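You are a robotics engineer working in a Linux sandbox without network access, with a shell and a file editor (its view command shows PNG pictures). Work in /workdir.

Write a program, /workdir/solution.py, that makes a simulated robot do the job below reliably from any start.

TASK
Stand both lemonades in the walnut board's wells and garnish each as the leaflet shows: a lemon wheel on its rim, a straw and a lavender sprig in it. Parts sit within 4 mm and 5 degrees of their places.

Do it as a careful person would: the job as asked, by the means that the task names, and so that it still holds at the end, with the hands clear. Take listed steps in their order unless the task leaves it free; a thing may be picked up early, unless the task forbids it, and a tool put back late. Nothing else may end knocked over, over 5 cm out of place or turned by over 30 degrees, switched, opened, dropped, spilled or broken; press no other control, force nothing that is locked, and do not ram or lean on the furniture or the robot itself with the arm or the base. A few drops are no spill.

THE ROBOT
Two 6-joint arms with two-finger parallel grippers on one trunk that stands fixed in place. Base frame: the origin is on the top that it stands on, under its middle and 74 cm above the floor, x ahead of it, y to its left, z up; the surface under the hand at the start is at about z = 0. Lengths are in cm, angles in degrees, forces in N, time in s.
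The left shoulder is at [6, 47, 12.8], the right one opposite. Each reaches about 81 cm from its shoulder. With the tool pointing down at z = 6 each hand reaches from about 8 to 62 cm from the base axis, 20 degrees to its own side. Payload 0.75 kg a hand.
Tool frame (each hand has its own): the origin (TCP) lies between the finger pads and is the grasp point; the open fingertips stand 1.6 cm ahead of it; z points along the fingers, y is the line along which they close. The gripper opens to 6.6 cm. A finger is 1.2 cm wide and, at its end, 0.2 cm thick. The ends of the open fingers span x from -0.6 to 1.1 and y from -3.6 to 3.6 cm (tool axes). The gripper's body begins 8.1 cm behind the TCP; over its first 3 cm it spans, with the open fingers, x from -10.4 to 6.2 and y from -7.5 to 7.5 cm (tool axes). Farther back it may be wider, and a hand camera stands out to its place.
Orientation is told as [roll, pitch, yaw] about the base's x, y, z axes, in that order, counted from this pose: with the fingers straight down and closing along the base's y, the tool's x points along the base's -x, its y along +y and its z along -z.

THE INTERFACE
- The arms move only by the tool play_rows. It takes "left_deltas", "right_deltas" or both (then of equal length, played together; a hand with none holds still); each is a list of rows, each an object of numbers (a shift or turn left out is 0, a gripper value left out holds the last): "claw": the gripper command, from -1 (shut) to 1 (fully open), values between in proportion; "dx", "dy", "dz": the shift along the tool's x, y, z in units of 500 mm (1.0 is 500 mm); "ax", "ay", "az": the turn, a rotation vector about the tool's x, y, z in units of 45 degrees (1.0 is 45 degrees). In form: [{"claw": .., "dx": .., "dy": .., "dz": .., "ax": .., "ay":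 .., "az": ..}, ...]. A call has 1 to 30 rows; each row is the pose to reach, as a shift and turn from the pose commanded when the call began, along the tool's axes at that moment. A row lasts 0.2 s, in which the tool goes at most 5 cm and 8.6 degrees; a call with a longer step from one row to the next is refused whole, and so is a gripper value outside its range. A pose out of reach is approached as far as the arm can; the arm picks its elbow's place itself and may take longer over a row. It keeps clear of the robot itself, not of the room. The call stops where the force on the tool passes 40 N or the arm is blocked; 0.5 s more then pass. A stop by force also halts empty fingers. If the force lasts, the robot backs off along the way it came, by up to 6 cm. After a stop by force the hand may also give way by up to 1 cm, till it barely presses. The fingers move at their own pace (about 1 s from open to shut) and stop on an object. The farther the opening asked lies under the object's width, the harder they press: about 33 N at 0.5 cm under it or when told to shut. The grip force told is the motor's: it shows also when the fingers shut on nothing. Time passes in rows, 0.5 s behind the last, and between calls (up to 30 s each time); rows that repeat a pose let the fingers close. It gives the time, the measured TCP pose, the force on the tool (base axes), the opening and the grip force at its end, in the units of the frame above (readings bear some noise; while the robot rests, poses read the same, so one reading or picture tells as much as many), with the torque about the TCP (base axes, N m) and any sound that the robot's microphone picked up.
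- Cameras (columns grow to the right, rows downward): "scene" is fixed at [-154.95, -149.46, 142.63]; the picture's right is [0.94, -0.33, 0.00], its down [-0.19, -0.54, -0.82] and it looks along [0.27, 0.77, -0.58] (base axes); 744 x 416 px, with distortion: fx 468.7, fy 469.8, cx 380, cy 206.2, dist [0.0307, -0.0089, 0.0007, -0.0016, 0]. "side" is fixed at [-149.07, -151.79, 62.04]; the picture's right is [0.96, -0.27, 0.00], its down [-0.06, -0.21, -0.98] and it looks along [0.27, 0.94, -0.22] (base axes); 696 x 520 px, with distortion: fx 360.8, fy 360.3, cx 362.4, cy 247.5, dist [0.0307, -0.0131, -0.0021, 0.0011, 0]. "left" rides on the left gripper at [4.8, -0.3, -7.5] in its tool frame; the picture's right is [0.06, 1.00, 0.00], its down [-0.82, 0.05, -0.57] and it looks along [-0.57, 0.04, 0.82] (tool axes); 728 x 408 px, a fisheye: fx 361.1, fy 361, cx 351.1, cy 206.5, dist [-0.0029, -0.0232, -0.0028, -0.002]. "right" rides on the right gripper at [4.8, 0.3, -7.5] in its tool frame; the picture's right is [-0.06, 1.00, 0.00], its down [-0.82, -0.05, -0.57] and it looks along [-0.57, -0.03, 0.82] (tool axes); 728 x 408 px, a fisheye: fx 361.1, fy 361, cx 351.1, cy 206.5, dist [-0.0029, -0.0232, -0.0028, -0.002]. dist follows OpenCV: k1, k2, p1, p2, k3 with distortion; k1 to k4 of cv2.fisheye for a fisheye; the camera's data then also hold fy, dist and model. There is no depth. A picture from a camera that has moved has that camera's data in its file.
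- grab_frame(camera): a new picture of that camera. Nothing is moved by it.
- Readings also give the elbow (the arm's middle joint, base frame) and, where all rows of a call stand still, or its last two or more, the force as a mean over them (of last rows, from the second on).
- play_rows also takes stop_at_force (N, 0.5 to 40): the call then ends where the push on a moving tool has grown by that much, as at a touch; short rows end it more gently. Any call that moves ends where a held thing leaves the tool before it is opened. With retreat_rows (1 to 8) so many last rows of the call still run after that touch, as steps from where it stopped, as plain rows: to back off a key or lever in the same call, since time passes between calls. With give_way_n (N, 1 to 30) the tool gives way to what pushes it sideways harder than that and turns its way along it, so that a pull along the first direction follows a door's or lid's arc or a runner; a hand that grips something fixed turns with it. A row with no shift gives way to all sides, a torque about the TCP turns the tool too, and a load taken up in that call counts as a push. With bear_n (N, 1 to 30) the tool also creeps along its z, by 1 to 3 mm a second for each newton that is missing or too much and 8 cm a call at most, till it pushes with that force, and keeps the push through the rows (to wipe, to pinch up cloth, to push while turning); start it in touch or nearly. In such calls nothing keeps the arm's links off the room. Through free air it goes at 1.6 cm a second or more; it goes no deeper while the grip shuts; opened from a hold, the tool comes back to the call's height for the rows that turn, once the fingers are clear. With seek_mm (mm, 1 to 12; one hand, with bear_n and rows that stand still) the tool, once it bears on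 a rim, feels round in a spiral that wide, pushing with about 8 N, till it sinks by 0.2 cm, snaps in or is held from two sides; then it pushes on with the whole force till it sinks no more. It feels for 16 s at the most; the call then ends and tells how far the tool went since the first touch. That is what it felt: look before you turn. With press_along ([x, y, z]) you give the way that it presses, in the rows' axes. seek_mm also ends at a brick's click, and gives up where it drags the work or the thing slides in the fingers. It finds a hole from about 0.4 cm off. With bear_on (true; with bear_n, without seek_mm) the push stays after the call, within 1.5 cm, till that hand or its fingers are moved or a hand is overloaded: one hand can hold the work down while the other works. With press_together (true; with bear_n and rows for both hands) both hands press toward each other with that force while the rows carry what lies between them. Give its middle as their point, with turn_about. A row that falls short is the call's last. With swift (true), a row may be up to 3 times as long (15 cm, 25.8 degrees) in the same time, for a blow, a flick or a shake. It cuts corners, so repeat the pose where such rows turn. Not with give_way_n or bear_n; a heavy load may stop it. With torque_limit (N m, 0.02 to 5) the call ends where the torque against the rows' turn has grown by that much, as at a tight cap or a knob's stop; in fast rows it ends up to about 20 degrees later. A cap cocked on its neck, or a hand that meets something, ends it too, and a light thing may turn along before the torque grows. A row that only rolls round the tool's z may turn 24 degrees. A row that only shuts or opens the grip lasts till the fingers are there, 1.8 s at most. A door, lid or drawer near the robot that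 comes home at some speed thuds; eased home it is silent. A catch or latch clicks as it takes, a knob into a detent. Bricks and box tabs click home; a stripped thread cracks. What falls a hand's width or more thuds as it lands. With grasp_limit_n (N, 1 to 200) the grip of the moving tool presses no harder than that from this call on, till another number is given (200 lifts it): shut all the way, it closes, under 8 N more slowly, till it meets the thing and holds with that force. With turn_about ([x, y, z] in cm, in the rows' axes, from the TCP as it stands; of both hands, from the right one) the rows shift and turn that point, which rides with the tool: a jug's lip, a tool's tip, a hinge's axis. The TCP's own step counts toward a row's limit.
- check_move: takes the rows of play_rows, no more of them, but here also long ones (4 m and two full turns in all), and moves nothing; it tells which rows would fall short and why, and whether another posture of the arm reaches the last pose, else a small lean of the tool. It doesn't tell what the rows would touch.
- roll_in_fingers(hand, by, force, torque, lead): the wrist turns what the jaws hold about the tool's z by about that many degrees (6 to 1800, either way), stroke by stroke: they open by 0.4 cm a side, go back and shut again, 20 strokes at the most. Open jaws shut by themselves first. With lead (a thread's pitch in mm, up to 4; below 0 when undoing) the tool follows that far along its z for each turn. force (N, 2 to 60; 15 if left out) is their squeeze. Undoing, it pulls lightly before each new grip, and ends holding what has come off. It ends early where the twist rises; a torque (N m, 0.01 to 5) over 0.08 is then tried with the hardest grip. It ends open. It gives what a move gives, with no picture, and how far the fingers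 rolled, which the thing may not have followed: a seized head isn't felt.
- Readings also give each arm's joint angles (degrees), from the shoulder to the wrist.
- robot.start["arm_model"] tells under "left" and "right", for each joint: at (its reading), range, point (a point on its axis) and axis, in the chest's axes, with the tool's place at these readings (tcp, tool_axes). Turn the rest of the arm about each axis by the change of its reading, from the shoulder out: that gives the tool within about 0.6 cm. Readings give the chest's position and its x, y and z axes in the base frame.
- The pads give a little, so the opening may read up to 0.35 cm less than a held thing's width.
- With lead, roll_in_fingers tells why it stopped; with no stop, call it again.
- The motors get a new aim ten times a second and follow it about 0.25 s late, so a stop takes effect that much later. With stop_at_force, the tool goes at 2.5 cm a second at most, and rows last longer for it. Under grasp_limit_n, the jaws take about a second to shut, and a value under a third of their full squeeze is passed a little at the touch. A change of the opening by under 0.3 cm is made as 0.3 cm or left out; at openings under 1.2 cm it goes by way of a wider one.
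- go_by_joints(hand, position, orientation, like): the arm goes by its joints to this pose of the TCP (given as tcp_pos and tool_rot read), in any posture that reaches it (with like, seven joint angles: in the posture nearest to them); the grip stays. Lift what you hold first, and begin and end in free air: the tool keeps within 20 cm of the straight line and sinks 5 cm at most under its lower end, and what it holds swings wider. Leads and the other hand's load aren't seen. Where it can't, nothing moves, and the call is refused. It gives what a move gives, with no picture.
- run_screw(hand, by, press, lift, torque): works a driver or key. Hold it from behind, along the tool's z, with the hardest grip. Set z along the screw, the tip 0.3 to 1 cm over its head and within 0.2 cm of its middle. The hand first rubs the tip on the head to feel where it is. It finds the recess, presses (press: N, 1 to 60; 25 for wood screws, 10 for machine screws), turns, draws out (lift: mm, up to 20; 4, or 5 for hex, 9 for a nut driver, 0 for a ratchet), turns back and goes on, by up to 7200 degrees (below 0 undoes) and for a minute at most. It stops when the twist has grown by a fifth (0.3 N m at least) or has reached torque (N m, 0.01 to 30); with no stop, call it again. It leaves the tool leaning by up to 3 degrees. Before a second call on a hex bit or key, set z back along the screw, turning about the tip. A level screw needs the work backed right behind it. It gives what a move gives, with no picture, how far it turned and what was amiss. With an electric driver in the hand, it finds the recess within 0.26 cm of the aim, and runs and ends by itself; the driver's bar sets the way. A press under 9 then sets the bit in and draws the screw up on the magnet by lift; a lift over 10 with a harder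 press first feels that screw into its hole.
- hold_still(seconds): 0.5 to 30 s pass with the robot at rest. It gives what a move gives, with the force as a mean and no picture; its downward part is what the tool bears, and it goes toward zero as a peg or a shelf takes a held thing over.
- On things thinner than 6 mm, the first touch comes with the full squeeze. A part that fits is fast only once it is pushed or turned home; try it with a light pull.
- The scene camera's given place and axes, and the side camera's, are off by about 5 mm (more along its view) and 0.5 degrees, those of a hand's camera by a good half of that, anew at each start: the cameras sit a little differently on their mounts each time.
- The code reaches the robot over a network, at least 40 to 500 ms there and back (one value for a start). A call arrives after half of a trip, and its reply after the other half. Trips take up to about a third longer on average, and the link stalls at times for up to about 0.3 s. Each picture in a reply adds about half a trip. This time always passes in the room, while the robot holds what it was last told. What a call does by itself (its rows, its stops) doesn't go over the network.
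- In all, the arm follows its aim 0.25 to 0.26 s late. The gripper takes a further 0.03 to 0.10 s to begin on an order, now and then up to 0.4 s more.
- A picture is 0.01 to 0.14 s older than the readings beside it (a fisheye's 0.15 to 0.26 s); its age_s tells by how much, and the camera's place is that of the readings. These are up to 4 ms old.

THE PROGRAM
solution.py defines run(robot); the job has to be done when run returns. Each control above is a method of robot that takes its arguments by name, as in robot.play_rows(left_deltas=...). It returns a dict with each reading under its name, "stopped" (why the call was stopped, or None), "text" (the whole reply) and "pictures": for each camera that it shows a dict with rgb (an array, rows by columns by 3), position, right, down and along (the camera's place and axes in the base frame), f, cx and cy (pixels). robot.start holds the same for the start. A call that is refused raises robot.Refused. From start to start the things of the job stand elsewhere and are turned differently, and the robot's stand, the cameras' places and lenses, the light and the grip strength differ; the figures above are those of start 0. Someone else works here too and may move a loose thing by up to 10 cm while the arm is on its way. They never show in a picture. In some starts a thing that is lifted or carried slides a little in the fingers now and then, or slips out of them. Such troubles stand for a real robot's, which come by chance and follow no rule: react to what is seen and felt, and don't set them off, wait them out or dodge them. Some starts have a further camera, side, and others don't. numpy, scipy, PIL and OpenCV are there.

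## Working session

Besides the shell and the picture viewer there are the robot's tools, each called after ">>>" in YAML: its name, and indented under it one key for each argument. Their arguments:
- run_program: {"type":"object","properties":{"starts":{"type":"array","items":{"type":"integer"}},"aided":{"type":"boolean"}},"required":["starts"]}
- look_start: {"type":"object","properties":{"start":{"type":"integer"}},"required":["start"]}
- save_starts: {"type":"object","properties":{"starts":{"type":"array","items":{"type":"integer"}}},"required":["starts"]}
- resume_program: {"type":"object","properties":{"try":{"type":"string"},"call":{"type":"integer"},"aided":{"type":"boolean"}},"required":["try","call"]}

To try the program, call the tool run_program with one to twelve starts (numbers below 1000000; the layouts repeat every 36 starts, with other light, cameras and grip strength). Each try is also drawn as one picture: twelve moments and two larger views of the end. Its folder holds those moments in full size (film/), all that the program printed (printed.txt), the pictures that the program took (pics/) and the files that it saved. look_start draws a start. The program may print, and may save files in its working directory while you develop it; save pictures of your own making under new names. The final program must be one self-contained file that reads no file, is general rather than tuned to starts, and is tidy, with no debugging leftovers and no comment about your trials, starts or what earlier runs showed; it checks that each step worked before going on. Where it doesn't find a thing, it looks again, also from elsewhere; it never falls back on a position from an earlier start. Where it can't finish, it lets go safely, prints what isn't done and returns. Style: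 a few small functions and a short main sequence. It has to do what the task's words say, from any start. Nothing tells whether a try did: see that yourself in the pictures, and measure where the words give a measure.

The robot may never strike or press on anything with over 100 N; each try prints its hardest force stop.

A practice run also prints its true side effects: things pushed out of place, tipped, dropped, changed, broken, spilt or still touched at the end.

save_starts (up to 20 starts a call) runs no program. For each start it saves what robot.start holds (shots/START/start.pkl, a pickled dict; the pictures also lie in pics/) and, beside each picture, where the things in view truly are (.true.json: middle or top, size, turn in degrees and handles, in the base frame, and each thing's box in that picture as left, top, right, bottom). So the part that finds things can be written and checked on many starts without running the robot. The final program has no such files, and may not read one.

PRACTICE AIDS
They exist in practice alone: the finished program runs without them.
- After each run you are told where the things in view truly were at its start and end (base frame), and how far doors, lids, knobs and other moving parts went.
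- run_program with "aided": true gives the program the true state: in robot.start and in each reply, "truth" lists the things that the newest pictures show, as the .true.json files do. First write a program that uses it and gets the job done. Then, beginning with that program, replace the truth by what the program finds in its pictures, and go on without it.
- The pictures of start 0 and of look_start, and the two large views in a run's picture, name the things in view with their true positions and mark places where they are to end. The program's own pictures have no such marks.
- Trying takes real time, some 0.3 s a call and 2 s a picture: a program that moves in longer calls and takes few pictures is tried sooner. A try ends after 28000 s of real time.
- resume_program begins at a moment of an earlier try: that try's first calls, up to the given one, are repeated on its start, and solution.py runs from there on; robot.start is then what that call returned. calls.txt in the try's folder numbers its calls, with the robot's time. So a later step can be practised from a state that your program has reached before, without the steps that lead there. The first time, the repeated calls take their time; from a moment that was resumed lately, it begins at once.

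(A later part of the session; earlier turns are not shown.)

```bash
cd /workdir; cat src/g_steps.py src/z_main.py
```

```text
# ---------------------------------------------------------------- measuring from near by

WATCHING = spread(0.35, 0.6)  # a view that the things in it correct
FAR = 1.5, 0.8, 0.4, 0.15, 0.08  # reaches for a thing that may be well off its pose


def look_at(cell, arm, things, count=2, keep_off=()):
    """Pictures of some things, from near by and from directions that differ; the newest first.

    Each has as its companion a picture by the other hand.
    """
    marks = [thing.place(thing.marks()) for thing in things]
    obstacles = cell.obstacles(arm) + list(keep_off)
    poses, eyes, seen = vantages(arm, np.vstack(marks), (16, 36), obstacles, cell.screens(arm))
    shares = [part.mean(1) + 0.03 for part in np.split(seen, np.cumsum([len(points) for points in marks])[:-1], 1)]
    sights = eyes - np.vstack(marks).mean(0)
    worth = np.prod(shares, 0) / np.linalg.norm(sights, axis=1) / (1 + ((angle_between(sights, Z) - 62) / 30) ** 2)
    level = unit(sights * [1, 1, 0])
    apart = np.abs(np.cross(level[:, None], level)[..., 2])
    gain, chosen, views = np.max(worth * apart / (150 + effort(poses[:, None], poses)), 1), [], []
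    for _ in range(count):
        chosen.append(travel_to_best(arm, poses, worth * gain / (150 + effort(arm.pose, poses)), obstacles))
        gain = apart[chosen].min(0)
        views.insert(0, arm.look())
        if cell.other(arm).held:
            views[0].companion = cell.other(arm).look()
    return views


def sight(views, thing, prior):
    """Measure a thing as the newest view has it, which comes first."""
    fit = measure(views, [thing], [FIXED] + [STRAY] * (len(views) - 1) + [prior], FAR)
    if quality(fit) < 0.17 or quality(fit, views=0) < 0.12:
        raise Missing(f"the {thing.NAME} is not where it was")
    return fit.things[0]


def compare(cell, well, views, guesses, prior):
    """Measure a thing, from the best of some guesses, together with the board and what else is in place at a well."""
    keys = [key for key in cell.sound(*KINDS) if key[1] == well]
    others, watching = [cell.board] + [cell.placed[key] for key in keys], [WATCHING] * len(views)
    spreads = [FIXED] + [spread((0.2, 0.2, 0.05), 1.0 * (kind is Wheel)) for kind, _ in keys]
    if len(guesses) > 1:
        near = measure(views, others, watching + spreads).views
        fits = [measure(near, [guess], [FIXED] * len(views) + [prior], (1.2, 0.6, 0.3, 0.15)) for guess in guesses]
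        guesses = max(fits, key=quality).things
    fits = [measure(views, guesses + others, watching + [prior] + spreads, reaches) for reaches in (FAR, FAR[2:])]
    fit = max(fits, key=lambda fit: fit.hits.sum())
    if quality(fit, 1) < 0.1 and quality(fit, min(len(others), 2)) < 0.15:
        raise Missing("the board is not where it was")
    if quality(fit) < 0.14:
        raise Trouble(f"the {guesses[0].NAME} is not clearly seen at its place")
    cell.placed.update((key, thing) for key, thing in zip(keys, fit.things[2:]) if key[0] is not Wheel)
    return fit.things[0]


def drift(held, height, before, after):
    """How far a stick has moved at some height, across the fingers and along itself, between two pictures by that hand."""
    cells = grid((-1.5, -2), (1.5, 2), 0.01)
    points = held.place(height * Z) + cells[..., :1] * Y + cells[..., 1:] * held.R[:, 2]
    old, new = (view.at(held.HUE, view.pixels(view.tool[0] + points @ view.tool[1].T)) for view in (before, after))
    match = cv2.matchTemplate(np.float32(new), np.float32(old[40:-40, 80:-80]), cv2.TM_CCOEFF_NORMED)
    return (np.array(np.unravel_index(np.argmax(match), match.shape)) - (40, 80)) / 100


def crept(held, before, after):
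    """How a stick sits in the fingers in one picture by that hand, given how it sits in another.

    It may slide along itself and swing about the grip. A swing toward the camera shows as a drift down its lower part.
    """
    top, low = (drift(held, height, before, after) for height in held.WATCHED)
    if max(abs(top[0]), abs(low[0])) > 0.08:
        raise Trouble(f"the {held.NAME} has turned in the fingers")
    aside, up = (low - top) * (np.abs(low - top) > held.BLUR)
    ray, axis = held.place(held.WATCHED[1] * Z) - (before.p - before.tool[0]) @ before.tool[1], held.R[:, 2]
    swung = np.cross(aside * Y - up * ray / (ray @ axis), axis) / (held.GRIP - held.WATCHED[1])
    return held.moved(np.r_[top[1] * axis, np.degrees(swung)])


def plumb(cell, views, stick):
    """Measure a stick in the other hand finely. The straws that stand already show what is upright."""
    own, count, straws = views[0].companion, len(views), cell.sound(Straw)
    held = stick.seen_from(*own.tool)
    for view in views:
        then = crept(held, own, view.companion).carried(*view.companion.tool)
        view.lag = np.r_[then.p - stick.p, turned_by(then.R @ stick.R.T)]
    spreads = [spread(0.2, 1)] + [spread((0.2, 0.2, 0.1), 0)] * len(straws)
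    things = [stick.bare(), *straws.values(), cell.board]
    fit = measure(views, things, [WATCHING] * count + spreads + [FIXED], (0.6, 0.4, 0.25, 0.12))
    fit = measure(fit.views, fit.things[:-1], [spread(0.1, 0.3)] * count + spreads, (0.3, 0.15, 0.08, 0.05))
    if np.sqrt(np.diag(fit.covariance)[6 * count + 3:][:2]).max() > 0.35:
        raise Trouble(f"the {stick.NAME} is not clearly seen beside its glass")
    cell.placed.update(zip(straws, fit.things[1:]))
    return type(stick)(fit.things[0].p, fit.things[0].R)


def in_place(cell, thing, well):
    """Whether a measured thing is in its place. One that passed before the next part came gets the benefit of the doubt."""
    seat, middle = cell.seat(type(thing), well), thing.marks().mean(0)
    angle, doubt = angle_between(thing.R[:, 2], Z), 1
    if isinstance(thing, Wheel):
        twist = wrap(bearing(thing.R[:, 0]) - bearing(seat.R[:, 0]), 0, 180)
        angle = np.hypot(angle, 0.6 * twist)  # pictures tell a twist only roughly
        doubt = 1.5 if (Straw, well) in cell.placed else 1
    elif isinstance(thing, Straw) and angle < 2.5:
        doubt = 1.35 if (Sprig, well) in cell.placed else 1
    return angle < 4.8 and np.linalg.norm((thing.place(middle) - seat.place(middle)) @ seat.R / thing.LEEWAY) < doubt


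def inspect(cell, well):
    """Measure the parts at a well that have no verdict, and give them one; a bad one only after a second look."""
    kinds = [kind for kind in KINDS if cell.unjudged((kind, well))]
    glass, views = cell.placed[Glass, well], []
    arm = max(cell.arms.values(), key=lambda arm: (not arm.held, np.linalg.norm(arm.tool[0] - glass.p)))
    toppled = [np.array([[*each.p[:2], 4, 14, 18], [*each.p[:2], 6.5, 18, 25]])
               for (_, at), each in cell.sound(Glass).items() if (Straw, at) in cell.placed]
    for _ in range(2):
        things = [cell.board if Glass in kinds else glass] + [cell.placed[kind, well] for kind in kinds]
        views = look_at(cell, arm, things, 3, toppled) + (views or [cell.other(arm).look()])
        for kind, thing in zip(kinds, things[1:]):
            thing = cell.placed[kind, well] = compare(cell, well, views, [thing] + thing.slumped(glass), kind.LOOSE)
            cell.verdicts[kind, well] = in_place(cell, thing, well)
            if cell.verdicts[kind, well] and kind is not Wheel:
                seat, middle = cell.seat(kind, well), thing.marks().mean(0)
                off = (thing.place(middle) - seat.place(middle)) * [1, 1, 0]
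                cell.placed[kind, well] = kind(seat.p + off, swing(thing.R[:, 2], seat.R[:, 2]) @ thing.R)
        kinds = [kind for kind in kinds if not cell.verdicts[kind, well]]
        if not kinds:
            return
    print(*(f"{name_of(kind, well)} is not in its place" for kind in kinds), sep="\n")


# ---------------------------------------------------------------- taking and setting things

PINCH = np.array([0.35, 0, 1.05])  # where the fingers hold a thing, in tool axes


def hand_pose(arm, held, p, R):
    """The tool's pose at which a held thing has its grip point at p and the axes R."""
    axes = R @ held.R.T
    return pose_of(arm.hand, p - axes @ held.p, axes)


def stances(arm, held, thing, spins, way, obstacles, whim, costs=0):
    """From which sides the open hand can have hold of a thing, also at some shifts from there. A whim varies the choice.

    Gives a few that differ, the best first: how badly each goes, and the thing turned to suit.
    How near the hand may come to the first obstacle, the robot's own body, is left to the robot.
    """
    R = thing.R @ about(Z, spins)
    poses = hand_pose(arm, held, thing.p, R)
    sweep = np.array([backed(poses, back) for back in (0, 2, 5, 9)] +
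                     [shifted(poses, by * [1, 1, share]) for by in way for share in (0.3, 0.6, 1)])
    clear, room = clearance(arm, sweep, obstacles, thing.WIDE).min(0), joint_room(arm, sweep).min(0)
    cost = costs + np.sum(np.maximum(3 - clear, 0) ** 2, -1) + 0.02 * np.maximum(15 - room, 0) ** 2
    cost += 1e-4 * np.sum(arm.joints(poses)[:, 3::2] ** 2, -1) + min(whim, 2) * RANDOM.random(len(cost))
    score = (clear[:, 1:].min(-1) > 0) * (room > 1) / (1 + cost)
    best = [int(i) for _, _, i in peaks(score, np.c_[heading(spins)[:, :2], range(len(R))], 3, 0.5)]
    return [(cost[i], type(thing)(thing.p, R[i])) for i in best]


def settings(cell, arm, held, well, obstacles, whim=0):
    """The stances for setting a held thing at a well."""
    seat, way = cell.seat(type(held), well), cell.offset(well, held.STAGES)
    return stances(arm, held, seat, held.SIDES, way, obstacles, whim, held.COSTS)


def grasps_for(cell, arm, thing, well, obstacles):
    """Grasps for both taking a thing and setting it, the best first.

    Each has the thing turned to suit, and the thing in tool axes before (met) and after (held) the pads have righted it.
    """
    kind, grasps = type(thing), []
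    way, whim = cell.way_out(thing, well), cell.setbacks[kind, well]
    for pitch in kind.PITCHES:
        held = kind(PINCH, axes_of(np.array([0, 0, 0, 0, pitch, 0.0])).T)
        for (second, _), tilt in product(settings(cell, arm, held, well, obstacles)[:1], kind.TILTS):
            met = kind(PINCH, held.R @ about(X, tilt))
            for first, turned in stances(arm, met, thing, kind.SPINS, way, obstacles, whim, kind.HARMS):
                cost = first + second + 0.05 * abs(pitch - kind.PITCHES[0]) + 0.15 * abs(tilt)
                grasps.append(SimpleNamespace(cost=cost, turned=turned, met=met, held=held))
    return sorted(grasps, key=lambda grasp: grasp.cost)


def close_in(arm, met, thing, views, prior):
    """Bring the open fingers round a thing, measuring it anew on the way, and grip it."""
    for back in (4.5, 2, 0):
        views = [arm.look()] + views
        thing = sight(views, thing, prior)
        goal = backed(hand_pose(arm, met, thing.p, thing.R), back)
        arm.settle(goal, 0.25 if back else 0.1, tries=4)
        if np.linalg.norm(arm.tool[0] - goal[:3]) > 0.6:
            raise Trouble(f"something keeps the fingers from the {thing.NAME}")
    arm.grip(thing.GAP, thing.GAP, force=thing.FORCE)
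    if arm.squeeze < 1.2 or not 0.15 < arm.gap < thing.GAP + 0.95:
        raise Missing(f"the fingers have missed the {thing.NAME}")
    return thing


def take(cell, arm, known, well, prior):
    """Look at a thing, grip it so that it can be set at a well, and lift it."""
    arm.grip(OPEN)
    views = look_at(cell, arm, [known])
    thing = sight(views, known, prior)
    arm.grip(thing.WIDE)
    grasps, lift = grasps_for(cell, arm, thing, well, cell.obstacles(arm, known)), cell.way_out(thing, well)[-1]
    poses = [hand_pose(arm, grasp.met, thing.p, grasp.turned.R) for grasp in grasps]
    ways = [[backed(pose, 9), *shifted(np.array([backed(pose, 9), pose, shifted(pose, lift)]), SIDE[arm.hand] * Y)]
            for pose in poses]
    grasp, start = grasps[travel(arm, ways, cell.obstacles(arm))], arm.pose
    arm.spin = grasp.turned.R.T @ thing.R
    try:
        thing = close_in(arm, grasp.met, grasp.turned, views, prior)
    except Trouble:
        arm.grip(thing.WIDE)
        arm.move(start, step=1)
        raise
    way = [shifted(arm.pose, by) for by in cell.way_out(thing, well)]
    cell.forget(known)
    arm.held, arm.origin = grasp.held, (way[-1], arm.pose)
    arm.move(*way, step=0.6)


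def pick(cell, kind, well):
    """Take a thing for a well: the one that is there already, with either hand, else the handiest one in stock."""
    if (kind, well) in cell.placed:
        options = [(arm, cell.placed[kind, well]) for arm in cell.arms.values()]
        prior = kind.LOOSE
        cell.setbacks[kind, well] += 1
        cell.verdicts.pop((kind, well), None)
        cell.disturb(well)
    else:
        options = [(cell.arms[kind.HAND], thing) for thing in cell.stock if type(thing) is kind]
        prior = kind.SPREAD
    if not options:
        raise Missing(f"no {kind.NAME} is to be seen")
    for arm, _ in options:
        cell.park(cell.other(arm))
    grasps = [grasps_for(cell, arm, thing, well, cell.obstacles(arm, thing)) for arm, thing in options]
    costs = [each[0].cost if each else np.inf for each in grasps]
    take(cell, *options[np.argmin(costs)], well, prior)


def let_go(cell, arm):
    """Open the fingers little by little, and draw them back."""
    thing, arm.held = arm.held.carried(*arm.tool), None
    cell.note(type(thing)(thing.p, thing.R @ arm.spin))
    arm.grip(*(arm.gap + 0.42 * np.arange(1, 4)), thing.WIDE)
    arm.move(backed(arm.pose, 8), step=0.8)
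    arm.grip(OPEN)


def put_back(cell, arm):
    """Return a held thing to where it was taken from."""
    travel(arm, arm.origin[:1], cell.obstacles(arm))
    arm.settle(arm.origin[0])
    arm.move(arm.origin[1], step=0.4)
    let_go(cell, arm)


def hinders(cell, sprig, well):
    """Whether a sprig in a glass is in the way of taking the straw there, or of standing it up."""
    straw = cell.placed.get((Straw, well), cell.seat(Straw, well))
    back = cell.offset(well, Y) @ (sprig.p - cell.placed[Glass, well].p)
    return back > -1 or np.linalg.norm((sprig.p - straw.p)[:2]) < 2.2


def lay_aside(cell, arm, well):
    """Lean the held sprig on the front of a glass's rim, where it leaves most room for the work on the straw."""
    straw, lift, plans = cell.placed.get((Straw, well), cell.seat(Straw, well)), Sprig.STAGES[:, 2].max() * Z, []
    for rest in cell.seat(Sprig, well).slumped(cell.placed[Glass, well]):
        if not hinders(cell, rest, well) and not cell.by_wheel(rest, well):
            rest = rest.slid(Sprig.DROP)
            for grasp in grasps_for(cell, arm, straw, well, cell.obstacles(arm, straw) + [as_obstacle(*rest.balls())])[:1]:
                plans += [(grasp.cost + cost, hand_pose(arm, arm.held, turned.p, turned.R))
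                          for cost, turned in stances(arm, arm.held, rest, Sprig.SPINS, [lift], cell.obstacles(arm), 0)]
    ways = [[shifted(pose, lift), pose] for _, pose in sorted(plans, key=lambda plan: plan[0])] + [arm.origin]
    arm.origin = ways[travel(arm, ways, cell.obstacles(arm))]
    put_back(cell, arm)


def watch(cell, arm, well, goal):
    """Measure how a glass or wheel sits in the fingers, against its place, with pictures by both hands."""
    thing = arm.held.carried(*arm.tool)
    way = np.vstack([np.linspace(arm.pose, goal, 4), [backed(goal, 8)]])
    base = cell.board if isinstance(thing, Glass) else cell.placed[Glass, well]
    views = look_at(cell, cell.other(arm), [thing, base], 2, [as_obstacle(*arm.balls(way, OPEN))])
    guesses = [arm.held.slid(-down).carried(*arm.tool) for down in thing.SLIDES]
    thing = compare(cell, well, views + [views[0].companion], guesses, thing.HELD)
    arm.held = thing.seen_from(*arm.tool)
    return thing


def fit_in(cell, arm, well, pose_at):
    """Lower a glass into its well, or a wheel onto its rim, stage by stage."""
    kind = type(arm.held)
    if kind is Wheel:
        arm.grip(kind.GAP, kind.GAP, force=kind.FIRM)
    for stage in kind.STAGES[:-1]:
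        arm.settle(pose_at(stage))
        watch(cell, arm, well, pose_at(0 * Z))
        arm.settle(pose_at(stage), 0.07)
    arm.settle(pose_at(kind.STAGES[-1]), 0.1, tries=3, step=0.5)
    arm.move(pose_at(kind.DROP * Z), step=0.15)
    if not in_place(cell, watch(cell, arm, well, pose_at(0 * Z)), well):
        raise Trouble(f"the {kind.NAME} did not go into its place")


def risk_of(cell, arm, well):
    """Above 1, the held stick may not stay in its place if it is let go now."""
    stick, seat, ends = arm.held.carried(*arm.tool), cell.seat(type(arm.held), well), np.outer([0, Straw.LENGTH], Z)
    return stick.risk(*(stick.place(ends) - seat.place(ends) - stick.DROP * Z) @ seat.R)


def track(arm, before):
    """Allow for how the held stick has crept since a picture by that hand. Gives the picture to go by from now on."""
    after = arm.look()
    held = crept(arm.held, before, after)
    if np.abs(held.place(0 * Z) - arm.held.place(0 * Z)).max() < 0.05:
        return before
    arm.held = held
    return after


def reckon(arm, head, foot):
    """Take the held sprig's head and foot to be off by so much."""
    change = np.r_[head, np.degrees(np.cross(Z, head - foot) / Sprig.GRIP)]
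    arm.held = arm.held.carried(*arm.tool).moved(change).seen_from(*arm.tool)


def stays(arm, seat):
    """Ease the fingers off a sprig, and tell whether to leave it so.

    If its head follows one of them, its foot is off the other way. It is then gripped again, unless it has slid
    toward the fingertips, which would wedge it against the straw.
    """
    held, across, jaws, arm.held = arm.held, seat.R[:, 0], arm.tool[1][:, 1], None
    arm.grip(1.35)
    before = arm.look()
    arm.grip(1.75, 1.75)
    after = arm.look()
    moved = drift(held, held.GRIP - 2.2, before, after)[0] + (after.tool[0] - before.tool[0]) @ jaws
    slid, sunk = moved / (across @ jaws), (seat.p - held.carried(*arm.tool).p) * Z
    arm.held = held
    if abs(moved) < 0.08 or slid * across @ arm.tool[1][:, 2] > 0.04:
        return True
    arm.grip(held.GAP, held.GAP, force=held.FORCE)
    reckon(arm, sunk + slid * across - moved * jaws, sunk - 0.2 * np.sign(slid) * across)
    return False


def measure_held(cell, arm, well):
    """Measure a stick beside its glass, where all of it shows. Gives a picture of how it then sits in the fingers."""
    neighbours = [thing for (_, at), thing in cell.sound(Glass, Straw).items() if at == well]
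    views = look_at(cell, cell.other(arm), [arm.held.carried(*arm.tool).bare(), *neighbours], 6)
    stick = compare(cell, well, views + [views[0].companion], [arm.held.carried(*arm.tool)], arm.held.HELD)
    arm.held = plumb(cell, views, stick).seen_from(*arm.tool)
    cell.park(cell.other(arm))
    return views[0].companion


def stand_in(cell, arm, well, pose_at):
    """Hold a stick just above its glass's bottom. A sprig is set to err toward the side where it can be caught."""
    kind, (_, beside, high, over, low) = type(arm.held), arm.held.STAGES
    arm.settle(pose_at(beside), 0.2)
    before, seat = measure_held(cell, arm, well), cell.seat(kind, well)
    if kind is Sprig:
        wedging = seat.R[:, 0] * np.clip(4 * seat.R[:, 0] @ arm.tool[1][:, 2], -1, 1)
        reckon(arm, 0.06 * wedging, -0.11 * wedging)
    arm.move(pose_at(high), step=1.2)
    arm.settle(pose_at(over), 0.15, tries=3)
    arm.settle(pose_at(low), 0.15, tries=2, step=0.6)
    for tries in range(40):
        goal = pose_at(kind.DROP * Z)
        arm.move(run_up(arm, pose_at(low), goal, cell.obstacles(arm)), goal, step=0.7)
        if risk_of(cell, arm, well) < 1 + tries / 40:
            before = track(arm, before)
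            if risk_of(cell, arm, well) < 1.4 + tries / 40:
                if kind is Straw or stays(arm, seat):
                    return
                before = arm.look()
    raise Trouble(f"the arm does not come to rest with the {kind.NAME} at its place")


def place(cell, arm, well):
    """Bring the held thing to its place and let go of it there; if that goes amiss, lift it clear again."""
    def pose_at(stage, turned=None):
        seat, R = cell.seat(kind, well), (turned or chosen).R
        return hand_pose(arm, arm.held, seat.p + cell.offset(well, stage), swing(R[:, 2], seat.R[:, 2]) @ R)

    kind = type(arm.held)
    cell.park(cell.other(arm))
    obstacles = cell.obstacles(arm)
    sides = settings(cell, arm, arm.held, well, obstacles, cell.setbacks[kind, well])
    _, chosen = sides[travel(arm, [[pose_at(stage, turned) for stage in kind.STAGES] for _, turned in sides], obstacles)]
    clear = pose_at(kind.STAGES[:, 2].max() * Z)[2]
    try:
        (stand_in if issubclass(kind, Stick) else fit_in)(cell, arm, well, pose_at)
    except Slipped:
        raise
    except Trouble:
        cell.disturb(well)
        aside = shifted(arm.pose, cell.offset(well, kind.STAGES[-1]))
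        arm.move(aside, np.r_[aside[:2], max(clear, aside[2]), aside[3:]], step=0.6)
        raise
    let_go(cell, arm)
    cell.disturb(1 - well)


# ---------------------------------------------------------------- the job

# In the leaflet's order; each arm serves the well that is farther from it first.
PARTS = [(Glass, RIGHT_WELL), (Glass, LEFT_WELL), (Wheel, LEFT_WELL), (Wheel, RIGHT_WELL),
         (Straw, LEFT_WELL), (Straw, RIGHT_WELL), (Sprig, RIGHT_WELL), (Sprig, LEFT_WELL)]
SUPPORTS = {Wheel: Glass, Straw: Glass, Sprig: Straw}
PATIENCE = 12  # setbacks after which a part is left as it is


def advance(cell, kind, well):
    """Take the next step toward having one part in its place. A sprig has to make way for a straw that fell."""
    holder = next((arm for arm in cell.arms.values() if arm.held), None)
    load = holder and type(holder.held)
    if cell.unjudged((kind, well)):
        inspect(cell, well)
    elif load is kind and (load, well) not in cell.placed:
        place(cell, holder, well)
    elif load is Sprig and kind is Straw and (load, well) not in cell.placed:
        lay_aside(cell, holder, well)
    elif load:
        put_back(cell, holder)
    elif kind is Straw and (Sprig, well) in cell.placed and hinders(cell, cell.placed[Sprig, well], well):
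        cell.setbacks[kind, well] += 1
        pick(cell, Sprig, well)
    else:
        pick(cell, kind, well)


def recover(cell, kind, trouble):
    """Find out how things stand after a step has failed."""
    if isinstance(trouble, Slipped):
        arm, thing = trouble.arm, trouble.thing
        arm.grip(OPEN)
        arm.move(backed(arm.pose, 6), step=0.8)
        if not cell.note(thing):
            search(cell, type(thing))
    elif isinstance(trouble, Missing):
        search(cell, kind)


def open_parts(cell):
    """The parts that are not known to be in place and can still be worked on."""
    return [(kind, well) for kind, well in PARTS if not cell.verdicts.get((kind, well))
            and cell.setbacks[kind, well] < PATIENCE and (kind is Glass or cell.verdicts.get((SUPPORTS[kind], well)))]


def attempt(step, *arguments):
    """Take a step; gives what went wrong, if anything did."""
    try:
        step(*arguments)
    except Trouble as trouble:
        print(trouble)
        return trouble


def assemble(cell):
    """Work on the open parts in their order, but first look at those that have no verdict."""
    while open_parts(cell):
        kind, well = max(open_parts(cell), key=cell.unjudged)
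        trouble = attempt(advance, cell, kind, well)
        if trouble:
            cell.setbacks[kind, well] += 1
            attempt(recover, cell, kind, trouble)


def review(cell):
    """Check the wheels of finished glasses again and mend what is amiss, until a round has needed no mending."""
    setbacks = None
    while setbacks != cell.setbacks:
        setbacks = cell.setbacks.copy()
        for _, well in cell.sound(Sprig):
            cell.disturb(well, [Wheel])
        assemble(cell)


def run(robot):
    cell = Cell(robot)
    for arm in cell.arms.values():
        attempt(arm.move, shifted(arm.pose, 6 * arm.homeward + (30.5 - arm.pose[2]) * Z))
    if any(attempt(get_ready, cell) is None for _ in range(3)):
        assemble(cell)
        review(cell)
    for arm in cell.arms.values():
        if arm.held:
            attempt(put_back, cell, arm)
        attempt(cell.park, arm)
    for kind, well in PARTS:
        if not cell.verdicts.get((kind, well)):
            print(f"Not done: {name_of(kind, well)} is not seen in its place.")
```

```bash
cd /workdir; cat src/b_view.py src/c_things.py
```

```text
# ---------------------------------------------------------------- pictures

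# A finger in tool axes, y counted from its pad: the edges that the hand's camera sees, and its hull.
FINGER_EDGES = np.array([[1.71, 2.17, -2.78], [0.86, 0.03, 1.70], [-0.13, -0.01, 1.58], [-2.42, 0.64, -4.70]])
FINGER_HULL = np.vstack([FINGER_EDGES, [[2.3, 2.7, -5.0], [2.15, 2.65, -3.5], [2.15, 0.6, -3.5], [1.8, 3.2, -6.5],
                                        [-2.9, 0.7, -6.2], [-2.0, 3.4, -7.0], [1.5, 0.6, -7.0]]])
# Hues as ranges of log(red / green) and of log(green / blue) in white light.
HUES = {"walnut": (0.12, 0.55, 0.05, 0.5), "lemon": (-0.1, 0.25, 0.55, 3.0), "copper": (0.32, 0.9, 0.3, 1.3),
        "drink": (0.18, 1.0, -1.0, -0.15), "bloom": (-0.05, 0.32, -1.0, -0.15), "leaf": (-0.6, -0.03, 0.08, 0.9)}


def finger_points(points, gap):
    """Points of both fingers at an opening."""
    return ((points + Y * gap / 2) * np.array([[[1, 1, 1]], [[1, -1, 1]]])).reshape(-1, 3)


def sample(image, pixels):
    return map_coordinates(image, [pixels[..., 1], pixels[..., 0]], order=1, mode="nearest")


class View(Camera):
    """A hand camera's picture with its colour maps and the part of it that the fingers leave free."""
    lag = np.zeros(6)  # how far the thing to be measured was off its present pose when the picture was taken

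    def __init__(self, picture, tool, mount, gap):
        super().__init__(picture, *mount)
        hidden = np.zeros(self.size[::-1], np.uint8)
        for hull in finger_points(FINGER_HULL, gap).reshape(2, -1, 3):
            pixels = self.pixels(np.linspace(hull[:, None], hull[None], 5).reshape(-1, 3))
            cv2.fillConvexPoly(hidden, cv2.convexHull(pixels.astype(np.int32)), 1)
        self.free = 1 - cv2.dilate(hidden, np.ones((7, 7)))
        self.tool, self.gap, self.p, self.R = tool, gap, tool[0] + tool[1] @ mount[0], tool[1] @ mount[1]
        rgb = picture["rgb"].astype(np.float32) + 6
        grey = (rgb.min(2) > 80) & (rgb.max(2) < np.minimum(255, 1.35 * rgb.min(2)))
        if grey.sum() > 500:
            rgb /= np.median(rgb[grey] / rgb[grey].mean(1, keepdims=True), 0)
        red, green, blue = np.log(cv2.GaussianBlur(rgb, (0, 0), 0.7)).transpose(2, 0, 1)
        self.maps = {"light": np.log(rgb.mean(2)), "blue": rgb[..., 2] / 255, "red": red - green, "yellow": green - blue}

    def at(self, name, pixels):
        if name in self.maps:
            return sample(self.maps[name], pixels)
        red, yellow = self.at("red", pixels), self.at("yellow", pixels)
        if name == "warm":
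            return red + yellow
        limits = HUES[name]
        inside = np.min([red - limits[0], limits[1] - red, yellow - limits[2], limits[3] - yellow], 0)
        return np.clip(0.5 + inside / 0.1, 0, 1)

    def shows(self, pixels):
        return self.holds(pixels) & (sample(self.free, pixels) > 0)

    def moved(self, change):
        """This view with the camera shifted and turned about the TCP."""
        other, D, (p, R) = copy(self), turn(change[3:]), self.tool
        other.tool, other.p, other.R = (p + change[:3], D @ R), p + change[:3] + D @ (self.p - p), D @ self.R
        return other


def probe(view, thing, curve, steps):
    """Look across one curve of a thing's outline.

    Gives, for its points in view: where they are, how their pixels move across the curve with them,
    the curve's normals in the picture, and how much each step along these looks like the edge.
    """
    points, along, outward, response = curve
    points = thing.place(points)
    shown = view.shows(view.pixels(points))
    points, along, outward = points[shown], along[shown] @ thing.R.T, outward[shown] @ thing.R.T
    pixels = view.pixels(points)
    slopes = (view.pixels(points[:, None] + 0.01 * np.eye(3)) - pixels[:, None]) / 0.01
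    normals = unit(np.einsum("ni,nij->nj", along, slopes))[:, ::-1] * [1, -1]
    normals *= np.sign(np.einsum("ni,nij,nj->n", outward, slopes, normals))[:, None]
    slopes = dot(slopes, normals[:, None])

    def spots(offset):
        return pixels[:, None] + (steps + offset)[..., None] * normals[:, None]

    strength = response(lambda name, d=0: view.at(name, spots(d)), np.linalg.norm(slopes, axis=1, keepdims=True))
    return points, slopes, normals, np.maximum(strength, 0) * view.shows(spots(0))


def find_edges(view, thing, reach):
    """Seek a thing's outline in a picture, within reach of where it ought to be.

    Gives the outline's points in view, their slopes, how many pixels outward their edges lie
    (nan where there is none), and the number of each point's curve.
    """
    steps = np.linspace(-1, 1, 49) * max(2.5, reach * view.focal[0] / np.linalg.norm(thing.p - view.p))
    parts = [probe(view, thing, curve, steps) for curve in thing.outline(thing.local(view.p))]
    points, slopes, normals, strength = map(np.concatenate, zip(*parts))
    strength = gaussian_filter1d(strength, max(0.5, 0.4 / (steps[1] - steps[0])), axis=1)
    crests = np.sqrt(np.minimum(strength, 4)) * (strength > 1) * (strength == maximum_filter1d(strength, 3, axis=1))
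    crests[:, [0, -1]] = 0
    shifts = (np.linspace(0, 1, 9)[:, None, None] * ring(32)[:, :2]).reshape(-1, 2)
    index = np.rint((normals @ shifts.T + 1) * 24).astype(int)
    votes = np.take_along_axis(gaussian_filter1d(crests, 2.5, axis=1), index, 1).sum(0) * (1 - 0.3 * dot(shifts, shifts))
    crests *= np.exp(-((np.arange(49) - index[:, [np.argmax(votes)]]) / 14) ** 2)
    gaps = np.where(crests.max(1) > 0.05, steps[np.argmax(crests, 1)], np.nan)
    return points, slopes, gaps, np.repeat(range(len(parts)), [len(part[0]) for part in parts])


def spread(shift, angle):
    """How far something may be off its pose: along x, y and z, then about them."""
    return np.r_[np.broadcast_to(shift, 3), np.broadcast_to(angle, 3)] + 1e-4


FIXED, STRAY = spread(0, 0), spread(0.15, 0.25)  # a view to go by, and one from another posture


def measure(views, things, spreads, reaches=(0.8, 0.4, 0.15, 0.08)):
    """Shift and turn views and things, within their spreads, till the outlines lie on the pictures' edges.

    The result has the moved views and things, their covariance, and for each view and thing how many
    points of the outline are in view (shown) and how many lie on an edge (hits).
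    """
    n, spreads = len(views), np.concatenate(spreads)
    x = np.zeros(len(spreads))
    for reach in reaches:
        moved = [item.moved(change) for item, change in zip([*views, *things], x.reshape(-1, 6))]
        rows, notes = [], []
        for i, j in product(range(n), range(n, len(moved))):
            points, slopes, gaps, curves = find_edges(moved[i], moved[j].moved(moved[i].lag * (j == n)), reach)
            row = np.zeros((len(points), len(moved), 6))
            for k, centre, sign in ((i, moved[i].tool[0], -1), (j, moved[j].p, 1)):
                row[:, k] = sign * np.c_[slopes, np.radians(np.cross(points - centre, slopes))]
            pair, scale = i * len(things) + j - n, np.linalg.norm(slopes, axis=1)
            rows.append(row.reshape(len(points), len(x)))
            notes.append(np.c_[gaps, np.hypot(0.4, moved[j].FUZZ * scale), 0.2 * reach * scale, 10 * pair + curves])
        gaps, error, slack, curves = np.vstack(notes).T
        found, pairs = ~np.isnan(gaps), (curves // 10).astype(int)
        step, covariance, misses = solve(np.vstack(rows)[found], gaps[found], error[found], slack[found],
                                         curves[found], x, spreads)
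        x = x + step
    moved = [item.moved(change) for item, change in zip([*views, *things], x.reshape(-1, 6))]
    shown, hits = (np.bincount(chosen, minlength=n * len(things)).reshape(n, -1)
                   for chosen in (pairs, pairs[found][np.abs(misses) < 2 * error[found]]))
    return SimpleNamespace(views=moved[:n], things=moved[n:], covariance=covariance, shown=shown, hits=hits)


def quality(fit, thing=0, views=slice(None)):
    """About the share of a thing's outline that a measurement found in some of its views."""
    return fit.hits[views, thing].sum() / (fit.shown[views, thing].sum() + 30)


def solve(slopes, gaps, error, slack, curves, x, spreads):
    """One robust step of measure. Blur and glare may make each curve as a whole seem a little wider or thinner."""
    member = curves[:, None] == np.unique(curves)
    A, prior = np.c_[slopes, member], np.r_[spreads, np.full(member.shape[1], 0.5)] ** -2
    x, misses = np.pad(x, (0, member.shape[1])), np.zeros(len(gaps))
    trust = 1 / (error ** 2 * np.maximum(1, member @ member.sum(0) / 20))
    for _ in range(6):
        weight = trust / (1 + (misses / np.maximum(error, slack)) ** 2) ** 1.5
        covariance = np.linalg.inv(A.T * weight @ A + np.diag(prior))
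        step = covariance @ (A.T @ (weight * gaps) - prior * x)
        misses = gaps - A @ step
    return step[:len(spreads)], covariance[:len(spreads), :len(spreads)], misses


def grid(low, high, step):
    return np.stack(np.meshgrid(*(np.arange(a, b, step) for a, b in zip(low, high)), indexing="ij"), -1)


def peaks(score, cells, count, apart):
    """The best cells of a score, no two of them close together."""
    score, cells, best = score.ravel().copy(), cells.reshape(score.size, -1), []
    while len(best) < count and score.max() > 0:
        best.append(cells[np.argmax(score)])
        score[np.linalg.norm(cells[:, :2] - best[-1][:2], axis=1) < apart] = 0
    return best


# ---------------------------------------------------------------- things
# An outline is a list of curves: points, tangents, outward normals, and a function that tells how much a
# spot looks like that edge (1 and more: enough). It gets at(map, pixels outward) and the pixels to a cm.

def rise(at, name, offset=0.0):
    """How much a map grows outward."""
    return at(name, offset + 0.8) - at(name, offset - 0.8)


def trough(at, name, half):
    """How much lower a map is in a stripe of some half width than on both sides of it."""
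    return np.minimum(rise(at, name, half), -rise(at, name, -half))


def prism(eye, rim, normals, up, low, high, count=5):
    """The outline of a prism as an eye sees it."""
    facing, parts = dot(eye - rim, normals) > 0, []
    for height, out in ((low, -up), (high, up)):
        edge = facing != (dot(eye - height * up, out) > 0)
        parts.append((rim[edge] + height * up, np.cross(up, normals[edge]), np.where(facing[:, None], out, normals)[edge]))
    for i in np.flatnonzero(facing != np.roll(facing, 1)):
        parts.append(line(rim[i] + low * up, rim[i] + high * up, normals[i], count))
    return joined(parts)


def line(a, b, outward, count):
    return np.linspace(a, b, count + 2)[1:-1], np.tile(b - a, (count, 1)), np.tile(outward, (count, 1))


def joined(parts):
    return tuple(map(np.concatenate, zip(*parts)))


def column(low, high, radius, step):
    """Balls [x, y, z, radius] along the z axis."""
    heights = np.linspace(low + radius, high - radius, int(np.ceil((high - low - 2 * radius) / step)) + 1)
    return np.c_[np.outer(heights, Z), np.full(len(heights), radius)]


class Thing:
    """A thing at a pose. Its p is the point by which it is gripped, GRIP above the origin of its shape.

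    To find it: its HUE shows over the heights CORE, with RADIUS; at the start p is REST high, it is turned
    like one of TURNS and known to within SPREAD. A picture of it should show its MARKS. BALLS fill it.
    To take it: the HAND, opened WIDE, leans by one of PITCHES and TILTS, comes from one of SPINS, at their HARMS,
    shuts toward GAP with FORCE, lifts it by LIFT and carries it at PACE; it is then known to within HELD, but may
    slide down by SLIDES. To set it: SEAT is the place of its origin (outward, back, up) from the middle of a glass's
    foot; the hand comes from one of SIDES, at their COSTS, halts at STAGES off that place and lets go DROP above it;
    it is then known to within LOOSE, and has to be within LEEWAY.
    """
    GRIP, FUZZ, TURNS, HELD, LOOSE = 0.0, 0.025, [np.eye(3)], spread(0.6, 3), spread(0.6, 3)
    WIDE, FORCE, PACE, TILTS, SLIDES, HARMS, COSTS = 3.0, 200, 2.0, [0], [0], 0, 0
    SPINS = SIDES = np.arange(0, 360, 6)

    def __init__(self, p, R):
        self.p, self.R = p, R

    def place(self, points):
        return self.p + (points - self.GRIP * Z) @ self.R.T

    def local(self, points):
        return (points - self.p) @ self.R + self.GRIP * Z

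    def moved(self, change):
        return type(self)(self.p + change[:3], turn(change[3:]) @ self.R)

    def slid(self, up):
        return type(self)(self.p + up * self.R[:, 2], self.R)

    def carried(self, p, R):
        return type(self)(p + R @ self.p, R @ self.R)

    def seen_from(self, p, R):
        return type(self)(R.T @ (self.p - p), R.T @ self.R)

    def balls(self):
        return self.place(self.BALLS[:, :3]), self.BALLS[:, 3]

    def marks(self):
        return self.MARKS

    def stand(self):
        """What it stands in at the start, as [x, y, radius, bottom, top]."""
        return np.r_[self.p[:2], 0, 0, 0]

    def slumped(self, glass):
        """Other poses in which it may come to rest at a glass."""
        return []


class Fingers(Thing):
    """The open fingers, in tool axes."""

    def outline(self, eye):
        edges = zip(FINGER_EDGES, FINGER_EDGES[1:], (X, -Y, -Y), (14, 6, 16))
        curve = map(finger_points, joined(line(*edge) for edge in edges), (OPEN, 0, 0))
        return [(*curve, lambda at, cm: 18 * rise(at, "blue") * (at("blue", -4) < 0.35))]


class Board(Thing):
    """The board, with its x toward the left well."""
    HALF, CORNER, TOP, FLOOR, WELLS, WELL_RADIUS = np.array([12.5, 6.0]), 2.58, 1.7, 0.8, np.outer([6, -6], X), 2.73
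    BALLS = np.array([[x, y, -1.3, 3.0] for x in np.linspace(-9.8, 9.8, 6) for y in (-3.3, 0, 3.3)])
    MARKS = np.array([[x, y, 1.7] for x in (-12, 0, 12) for y in (-5.5, 5.5)])

    def rim(self, count):
        points = ring(count)[:, :2] * self.HALF
        points /= np.abs(points / self.HALF).max(1, keepdims=True)
        core = np.clip(points, self.CORNER - self.HALF, self.HALF - self.CORNER)
        normals = np.c_[unit(points - core), np.zeros(count)]
        return np.c_[core, np.zeros(count)] + self.CORNER * normals, normals

    def outline(self, eye):
        def edge(at, cm):
            wood = np.maximum(at("warm", -2.5), at("warm", -4.5)) - at("warm", 3) > 0.1
            return 22 * rise(at, "blue") * wood * (at("blue", 3) > 0.25)

        def well_edge(at, cm):
            return 11 * rise(at, "light") * (at("red", 2.5) > 0.1) * (at("red", -4) > 0.1) * (at("yellow", -4) > 0)

        curves = [(*prism(eye, *self.rim(140), Z, 0, self.TOP, 1), edge)]
        for well in self.WELLS:
            far = ring(40)[dot(ring(40), unit(well - eye)) > 0.15]
            curves.append((well + self.TOP * Z + self.WELL_RADIUS * far, np.cross(Z, far), far, well_edge))
        return curves


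class Glass(Thing):
    NAME, HUE, CORE, RADIUS, REST = "glass", "drink", (6, 11), 2.0, 11.5
    GRIP, HEIGHT, LEVEL, RIM = 11.5, 15.0, 11.15, 2.8
    BALLS, SPREAD = column(0, 15, 2.9, 2), spread((1, 1, 0.3), 0.2)
    MARKS = np.vstack([np.outer([0.5, 7], Z), 2.8 * ring(4) + 15 * Z])
    HAND, WIDE, PITCHES, GAP, LIFT, PACE, SLIDES = "left", OPEN, (30, 22, 38, 46), 4.9, 4.5, 1.0, (0, 1.3, 2.6)
    SEAT, STAGES, DROP, LEEWAY = (0, 0, 0), np.outer([4.6, 1.2, 0.35], Z), -0.1, (0.6, 0.6, 0.5)

    def outline(self, eye):
        def rim(at, cm):
            outer, inner = (side * rise(at, "light", side * np.maximum(0.8, 0.09 * cm)) for side in (1, -1))
            return 9 * np.minimum(np.abs(outer), np.abs(inner)) * (outer * inner > 0)

        def wall(at, cm):
            beyond = np.max([np.hypot(6 * rise(at, "light", d), 16 * rise(at, "yellow", d)) for d in (2.5, 4)], 0)
            step = 16 * np.maximum(rise(at, "yellow"), 0) + 6 * np.abs(rise(at, "light"))
            return step * (at("yellow", 2.5) > -0.05) - 0.7 * beyond

        points, along, outward = prism(eye, 2.6 * ring(36), ring(36), Z, 0, self.LEVEL, 14)
        points[:, :2] *= np.interp(points[:, 2:], [0, 10.5, self.LEVEL], [2.47, 2.7, 2.5]) / 2.6
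        top = self.HEIGHT * Z + self.RIM * ring(60)
        return [(top, np.cross(Z, ring(60)), ring(60), rim), (points, along, outward, wall)]


class Wheel(Thing):
    """A lemon wheel about its middle, with y across its faces and the slit downward.

    It is soft, so it is carried lightly and held FIRM only to push it onto the rim.
    """
    NAME, HUE, CORE, RADIUS, REST = "lemon wheel", "lemon", (0.6, 2.2), 0.8, 4.9
    GRIP, TURNS, TILTS = 1.7, about(Z, np.array([-60, 0, 60])), (0, -8, 8, -15, 15)
    HELD, LOOSE = spread(0.6, 0.8), spread(0.6, (0.8, 0.8, 4))
    SPINS = SIDES = np.array([0, 180])
    BALLS = np.array([[2 * np.cos(a), 0, 2 * np.sin(a), 0.5] for a in np.radians(np.arange(0, 360, 20))])
    SPREAD, MARKS = spread((1, 1, 0.3), (0.5, 0.5, 20)), np.array([[2.4, 0, 0], [-2.4, 0, 0], [0, 0, -2], [0, 0, 0]])
    HAND, PITCHES, FORCE, FIRM, GAP, LIFT = "right", (35, 28, 42, 20, 50, 10, 58, 0), 2, 5, 0, 4.5
    SEAT, STAGES, DROP, LEEWAY = (2.8, 0, 14.6), np.outer([5, 3.3, 0.5], Z), -0.05, (0.45, 0.36, 0.5)

    def stand(self):
        return np.r_[(self.p + 3.3 * self.R[:, 0] * np.sign(self.R[0, 0]))[:2], 4.8, 0, 3.6]

    def outline(self, eye):
        def edge(at, cm):
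            return -7 * rise(at, "yellow") * (at("yellow", -2) > 0.4) * (at("red", -2) < 0.35)

        normals = ring(60)[:, [0, 2, 1]]
        curve = prism(eye, 2.5 * normals, normals, Y, -0.35, 0.35)
        curves = [(*(part[(np.abs(curve[0][:, 0]) > 0.6) | (curve[0][:, 2] > 0)] for part in curve), edge)]
        if abs(unit(eye)[1]) > 0.5:
            face = 0.35 * np.sign(eye[1]) * Y
            slit = joined(line(face + [0.2 * s, 0, -1.9], face + [0.2 * s, 0, 0.2], -s * X, 7) for s in (1, -1))
            curves.append((*slit, edge))
        return curves


class Stick(Thing):
    """A thing that stays on its foot only if it is let go just so. Its risk weighs how far foot and top are off.

    In the fingers it is WATCHED at two heights; by how much more it drifts at one of them shows only beyond some BLUR.
    """
    PITCHES = 55, 48, 62, 40
    STAGES = np.array([(-5.4, 0, 4), (-5.4, 0, 0.6), (-5.4, 0, 15.5), (0, -0.5, 15.5), (0, -0.5, 1.7)])

    def sunk(self):
        """How much of its length is hidden in the drink, or in what it stands in."""
        foot = self.place(0 * Z)[2]
        return np.clip(((12.2 if foot > 1.4 else 7) - foot) / self.R[2, 2], 0, 12)

    def marks(self):
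        return self.MARKS[self.MARKS[:, 2] >= self.sunk()]

    def slumped(self, glass):
        foot = self.place(0 * Z)
        axes = unit(glass.place(2.3 * ring(12) + glass.HEIGHT * Z) - foot)
        return [type(self)(foot + self.GRIP * axis, swing(self.R[:, 2], axis) @ self.R) for axis in axes]


class Straw(Stick):
    NAME, HUE, CORE, RADIUS, REST = "straw", "copper", (7, 19.5), 0.3, 18.9
    GRIP, LENGTH, WATCHED, BLUR = 18.3, 20.0, (19, 14.8), np.inf
    BALLS, SPREAD, MARKS = column(0, 20, 0.45, 1), spread((1, 1, 0.3), 0.7), np.outer([0, 4, 8, 11, 14, 17], Z)
    HAND, GAP, LIFT = "right", 0.35, 6.5
    SEAT, DROP, LEEWAY = (-0.62, 0.64, 1.2), 0.45, (0.38, 0.38, 1.5)

    @staticmethod
    def risk(foot, top):
        return max(*np.abs(top) / (0.1, 0.1, 0.14), np.hypot(*(top - foot)[:2]) / 0.14)

    def bare(self):
        return BareStraw(self.p, self.R)

    def stand(self):
        return np.r_[self.p[:2], 4, 0, 5]

    def outline(self, eye):
        def edge(at, cm):
            return -8 * rise(at, "warm") * (at("red", -np.maximum(1.5, 0.15 * cm)) > 0.22)

        return [(*prism(eye, 0.4 * ring(16), ring(16), Z, self.sunk(), self.LENGTH, 40), edge)]


class Sprig(Stick):
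    """Its stem is too thin to stand on, so its head is leant on the straw's top.

    Their axes are TOUCH apart there, and at least SPAN at the foot. The head slides off unless foot, head and
    straw are in line. The fingers point along that line, to catch it if it does.
    The head bears a squeeze along its x or y, but not between the two.
    """
    NAME, HUE, CORE, RADIUS, REST = "lavender sprig", "bloom", (20.3, 21.9), 0.4, 20.5
    GRIP, LENGTH, WATCHED, BLUR = 21.6, 23.0, (21.2, 18.1), 0.033
    TOUCH, SPAN, FUZZ = 1.06, 1.7, 0.08
    TURNS, SIDES = about(Z, np.arange(0, 360, 60)) @ about(Y, 23) @ about(Z, -19), np.arange(216, 325, 6)
    HARMS, COSTS = (wrap(Thing.SPINS, 0, 90) / 6) ** 2, ((SIDES - 270) / 15) ** 2
    BALLS, SPREAD = np.vstack([column(0, 17.7, 0.3, 1), column(17.7, 23, 0.6, 1)]), spread((1, 1, 0.3), (3, 3, 25))
    MARKS = np.outer([0, 2, 7, 11, 15, 17, 19], Z)
    HAND, GAP, LIFT = "left", 0.75, 9.5
    SEAT, DROP, LEEWAY = (-0.68, -1.1, 1.2), 0.2, (0.55, 0.55, 1.5)

    @staticmethod
    def risk(foot, top):
        return max(*np.abs(top) / (0.1, 0.08, 0.12), abs(foot[1]) / 0.12, abs(1.5 * top[0] - foot[0]) / 0.08)

    def bare(self):
        return BareStem(self.p, self.R)

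    def stand(self):
        return np.r_[self.place(4.9 * Z)[:2], 2.8, 0, 7]

    def outline(self, eye):
        def head(at, cm):
            inside = np.mean([at("yellow", d * cm) for d in (-0.4, -0.2, 0, 0.2, 0.4)], 0)
            return 9 * (np.minimum(at("yellow", -0.75 * cm), at("yellow", 0.75 * cm)) - inside) * (inside < -0.08)

        def stem(at, cm):
            core = np.mean([at("leaf", d * cm) for d in (-0.24, -0.12, -0.06, 0, 0, 0.06, 0.12, 0.24)], 0)
            return 5 * core * (1 - np.minimum(at("leaf", -1.2 * cm), at("leaf", 1.2 * cm))) * (
                1 + np.clip(trough(at, "light", np.maximum(0.8, 0.12 * cm)), 0, 0.3))

        def end(at, cm):
            return 7 * (at("yellow", 0.25 * cm) - at("yellow", -0.25 * cm)) * (at("yellow", -0.25 * cm) < -0.1)

        side = unit(np.cross(Z, eye))
        ends = joined(line(z * Z - 0.3 * side, z * Z + 0.3 * side, s * Z, 3) for z, s in ((17.6, -1), (22.7, 1)))
        bloom, stalk = line(17.8 * Z, 22.6 * Z, side, 20), line(self.sunk() * Z, 17.6 * Z, side, 44)
        return [(*bloom, head), (*stalk, stem), (*ends, end)]


class BareStraw(Straw):
    """A straw that shows from end to end."""

    def sunk(self):
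        return 0


class BareStem(Sprig):
    """A sprig's stem that shows from end to end, with the board behind its foot."""
    FUZZ = 0.01

    def sunk(self):
        return 0

    def outline(self, eye):
        def stem(at, cm):
            half = np.maximum(0.8, 0.1 * cm)
            dark, green = np.maximum([trough(at, "light", half), trough(at, "red", half + 0.5)], 0)
            return 10 * dark * (at("red") < 0) + 40 * green

        def foot(at, cm):
            inside, outside = ([at("red", side * d) for d in (3, 5, 8)] for side in (-1, 1))
            return 20 * rise(at, "red") * (np.min(outside, 0) > np.max(inside, 0) + 0.05)

        side = unit(np.cross(Z, eye))
        return [(*line(0.2 * Z, 17.5 * Z, side, 100), stem), (*line(-0.07 * (Z + side), -0.07 * (Z - side), -Z, 3), foot)]


KINDS = Glass, Wheel, Straw, Sprig


def varied(views, point, count):
    """Some of the views, near to a point and from directions that differ."""
    sights = np.array([view.p - point for view in views]).reshape(-1, 3)
    apart, chosen = np.ones(len(views)), []
    for _ in range(min(count, len(views))):
        chosen.append(np.argmax(apart / np.linalg.norm(sights, axis=1)))
        apart = np.minimum(apart, np.linalg.norm(unit(sights) - unit(sights[chosen[-1]]), axis=1))
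    return [views[i] for i in chosen]


def spot(kind, views, low, high):
    """Things of a kind that stand between two corners, the surest first: where the views agree on their hue."""
    cells = grid(low, high, 0.4)
    heights = kind.REST - kind.GRIP + np.linspace(*kind.CORE, 5)
    points = np.dstack([cells, np.zeros(cells.shape[:2])])[:, :, None] + np.outer(heights, Z)
    votes = count = 0
    for view in views:
        pixels = view.pixels(points)
        shown = view.shows(pixels)
        votes, count = votes + np.mean(view.at(kind.HUE, pixels) * shown, -1), count + shown.mean(-1)
    score = gaussian_filter(np.maximum(votes / (count + 0.8) - 0.3, 0), kind.RADIUS / 0.8) - 0.02
    fits = []
    for cell in peaks(score, cells, 6, 4):
        p = np.r_[cell, kind.REST]
        near = varied([view for view in views if view.shows(view.pixels(p[None]))[0]], p, 6)
        if len(near) > 1:
            spreads = [STRAY] * len(near) + [kind.SPREAD]
            tries = [measure(near, [kind(p, R)], spreads, (1.5, 0.8, 0.4)) for R in kind.TURNS]
            fits.append(measure(near, max(tries, key=lambda fit: fit.hits.sum()).things, spreads))
    return sorted(fits, key=quality, reverse=True)


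def spot_board(view, count=3):
    """Likely poses of the board: a walnut patch of its shape on bright ground."""
    cells = grid((-10, -45), (50, 45), 0.5)
    pixels = view.pixels(np.dstack([cells, np.full(cells.shape[:2], 1.2)]))
    wood, shown = view.at("walnut", pixels), view.shows(pixels)
    bright = (view.at("blue", pixels) > 0.4) * (view.at("red", pixels) < 0.1)
    scores, turns = [], about(Z, np.arange(0, 180, 6))
    for R in turns:
        local = np.abs(grid((-17, -17), (17.1, 17.1), 0.5) @ R[:2, :2])
        inner, outer = (np.all(local < Board.HALF + margin, -1) * 1.0 for margin in (0, 3))
        scores.append(sum(cv2.filter2D(image * shown, -1, kernel, borderType=cv2.BORDER_CONSTANT) for image, kernel in
                          ((wood - 0.3 - 0.5 * bright, inner), (0.3 * bright - wood, outer - inner))))
    places = np.dstack([cells, np.argmax(scores, 0)])
    return [Board(np.r_[x, y, 0], turns[int(i)]) for x, y, i in peaks(np.max(scores, 0), places, count, 5)]
```

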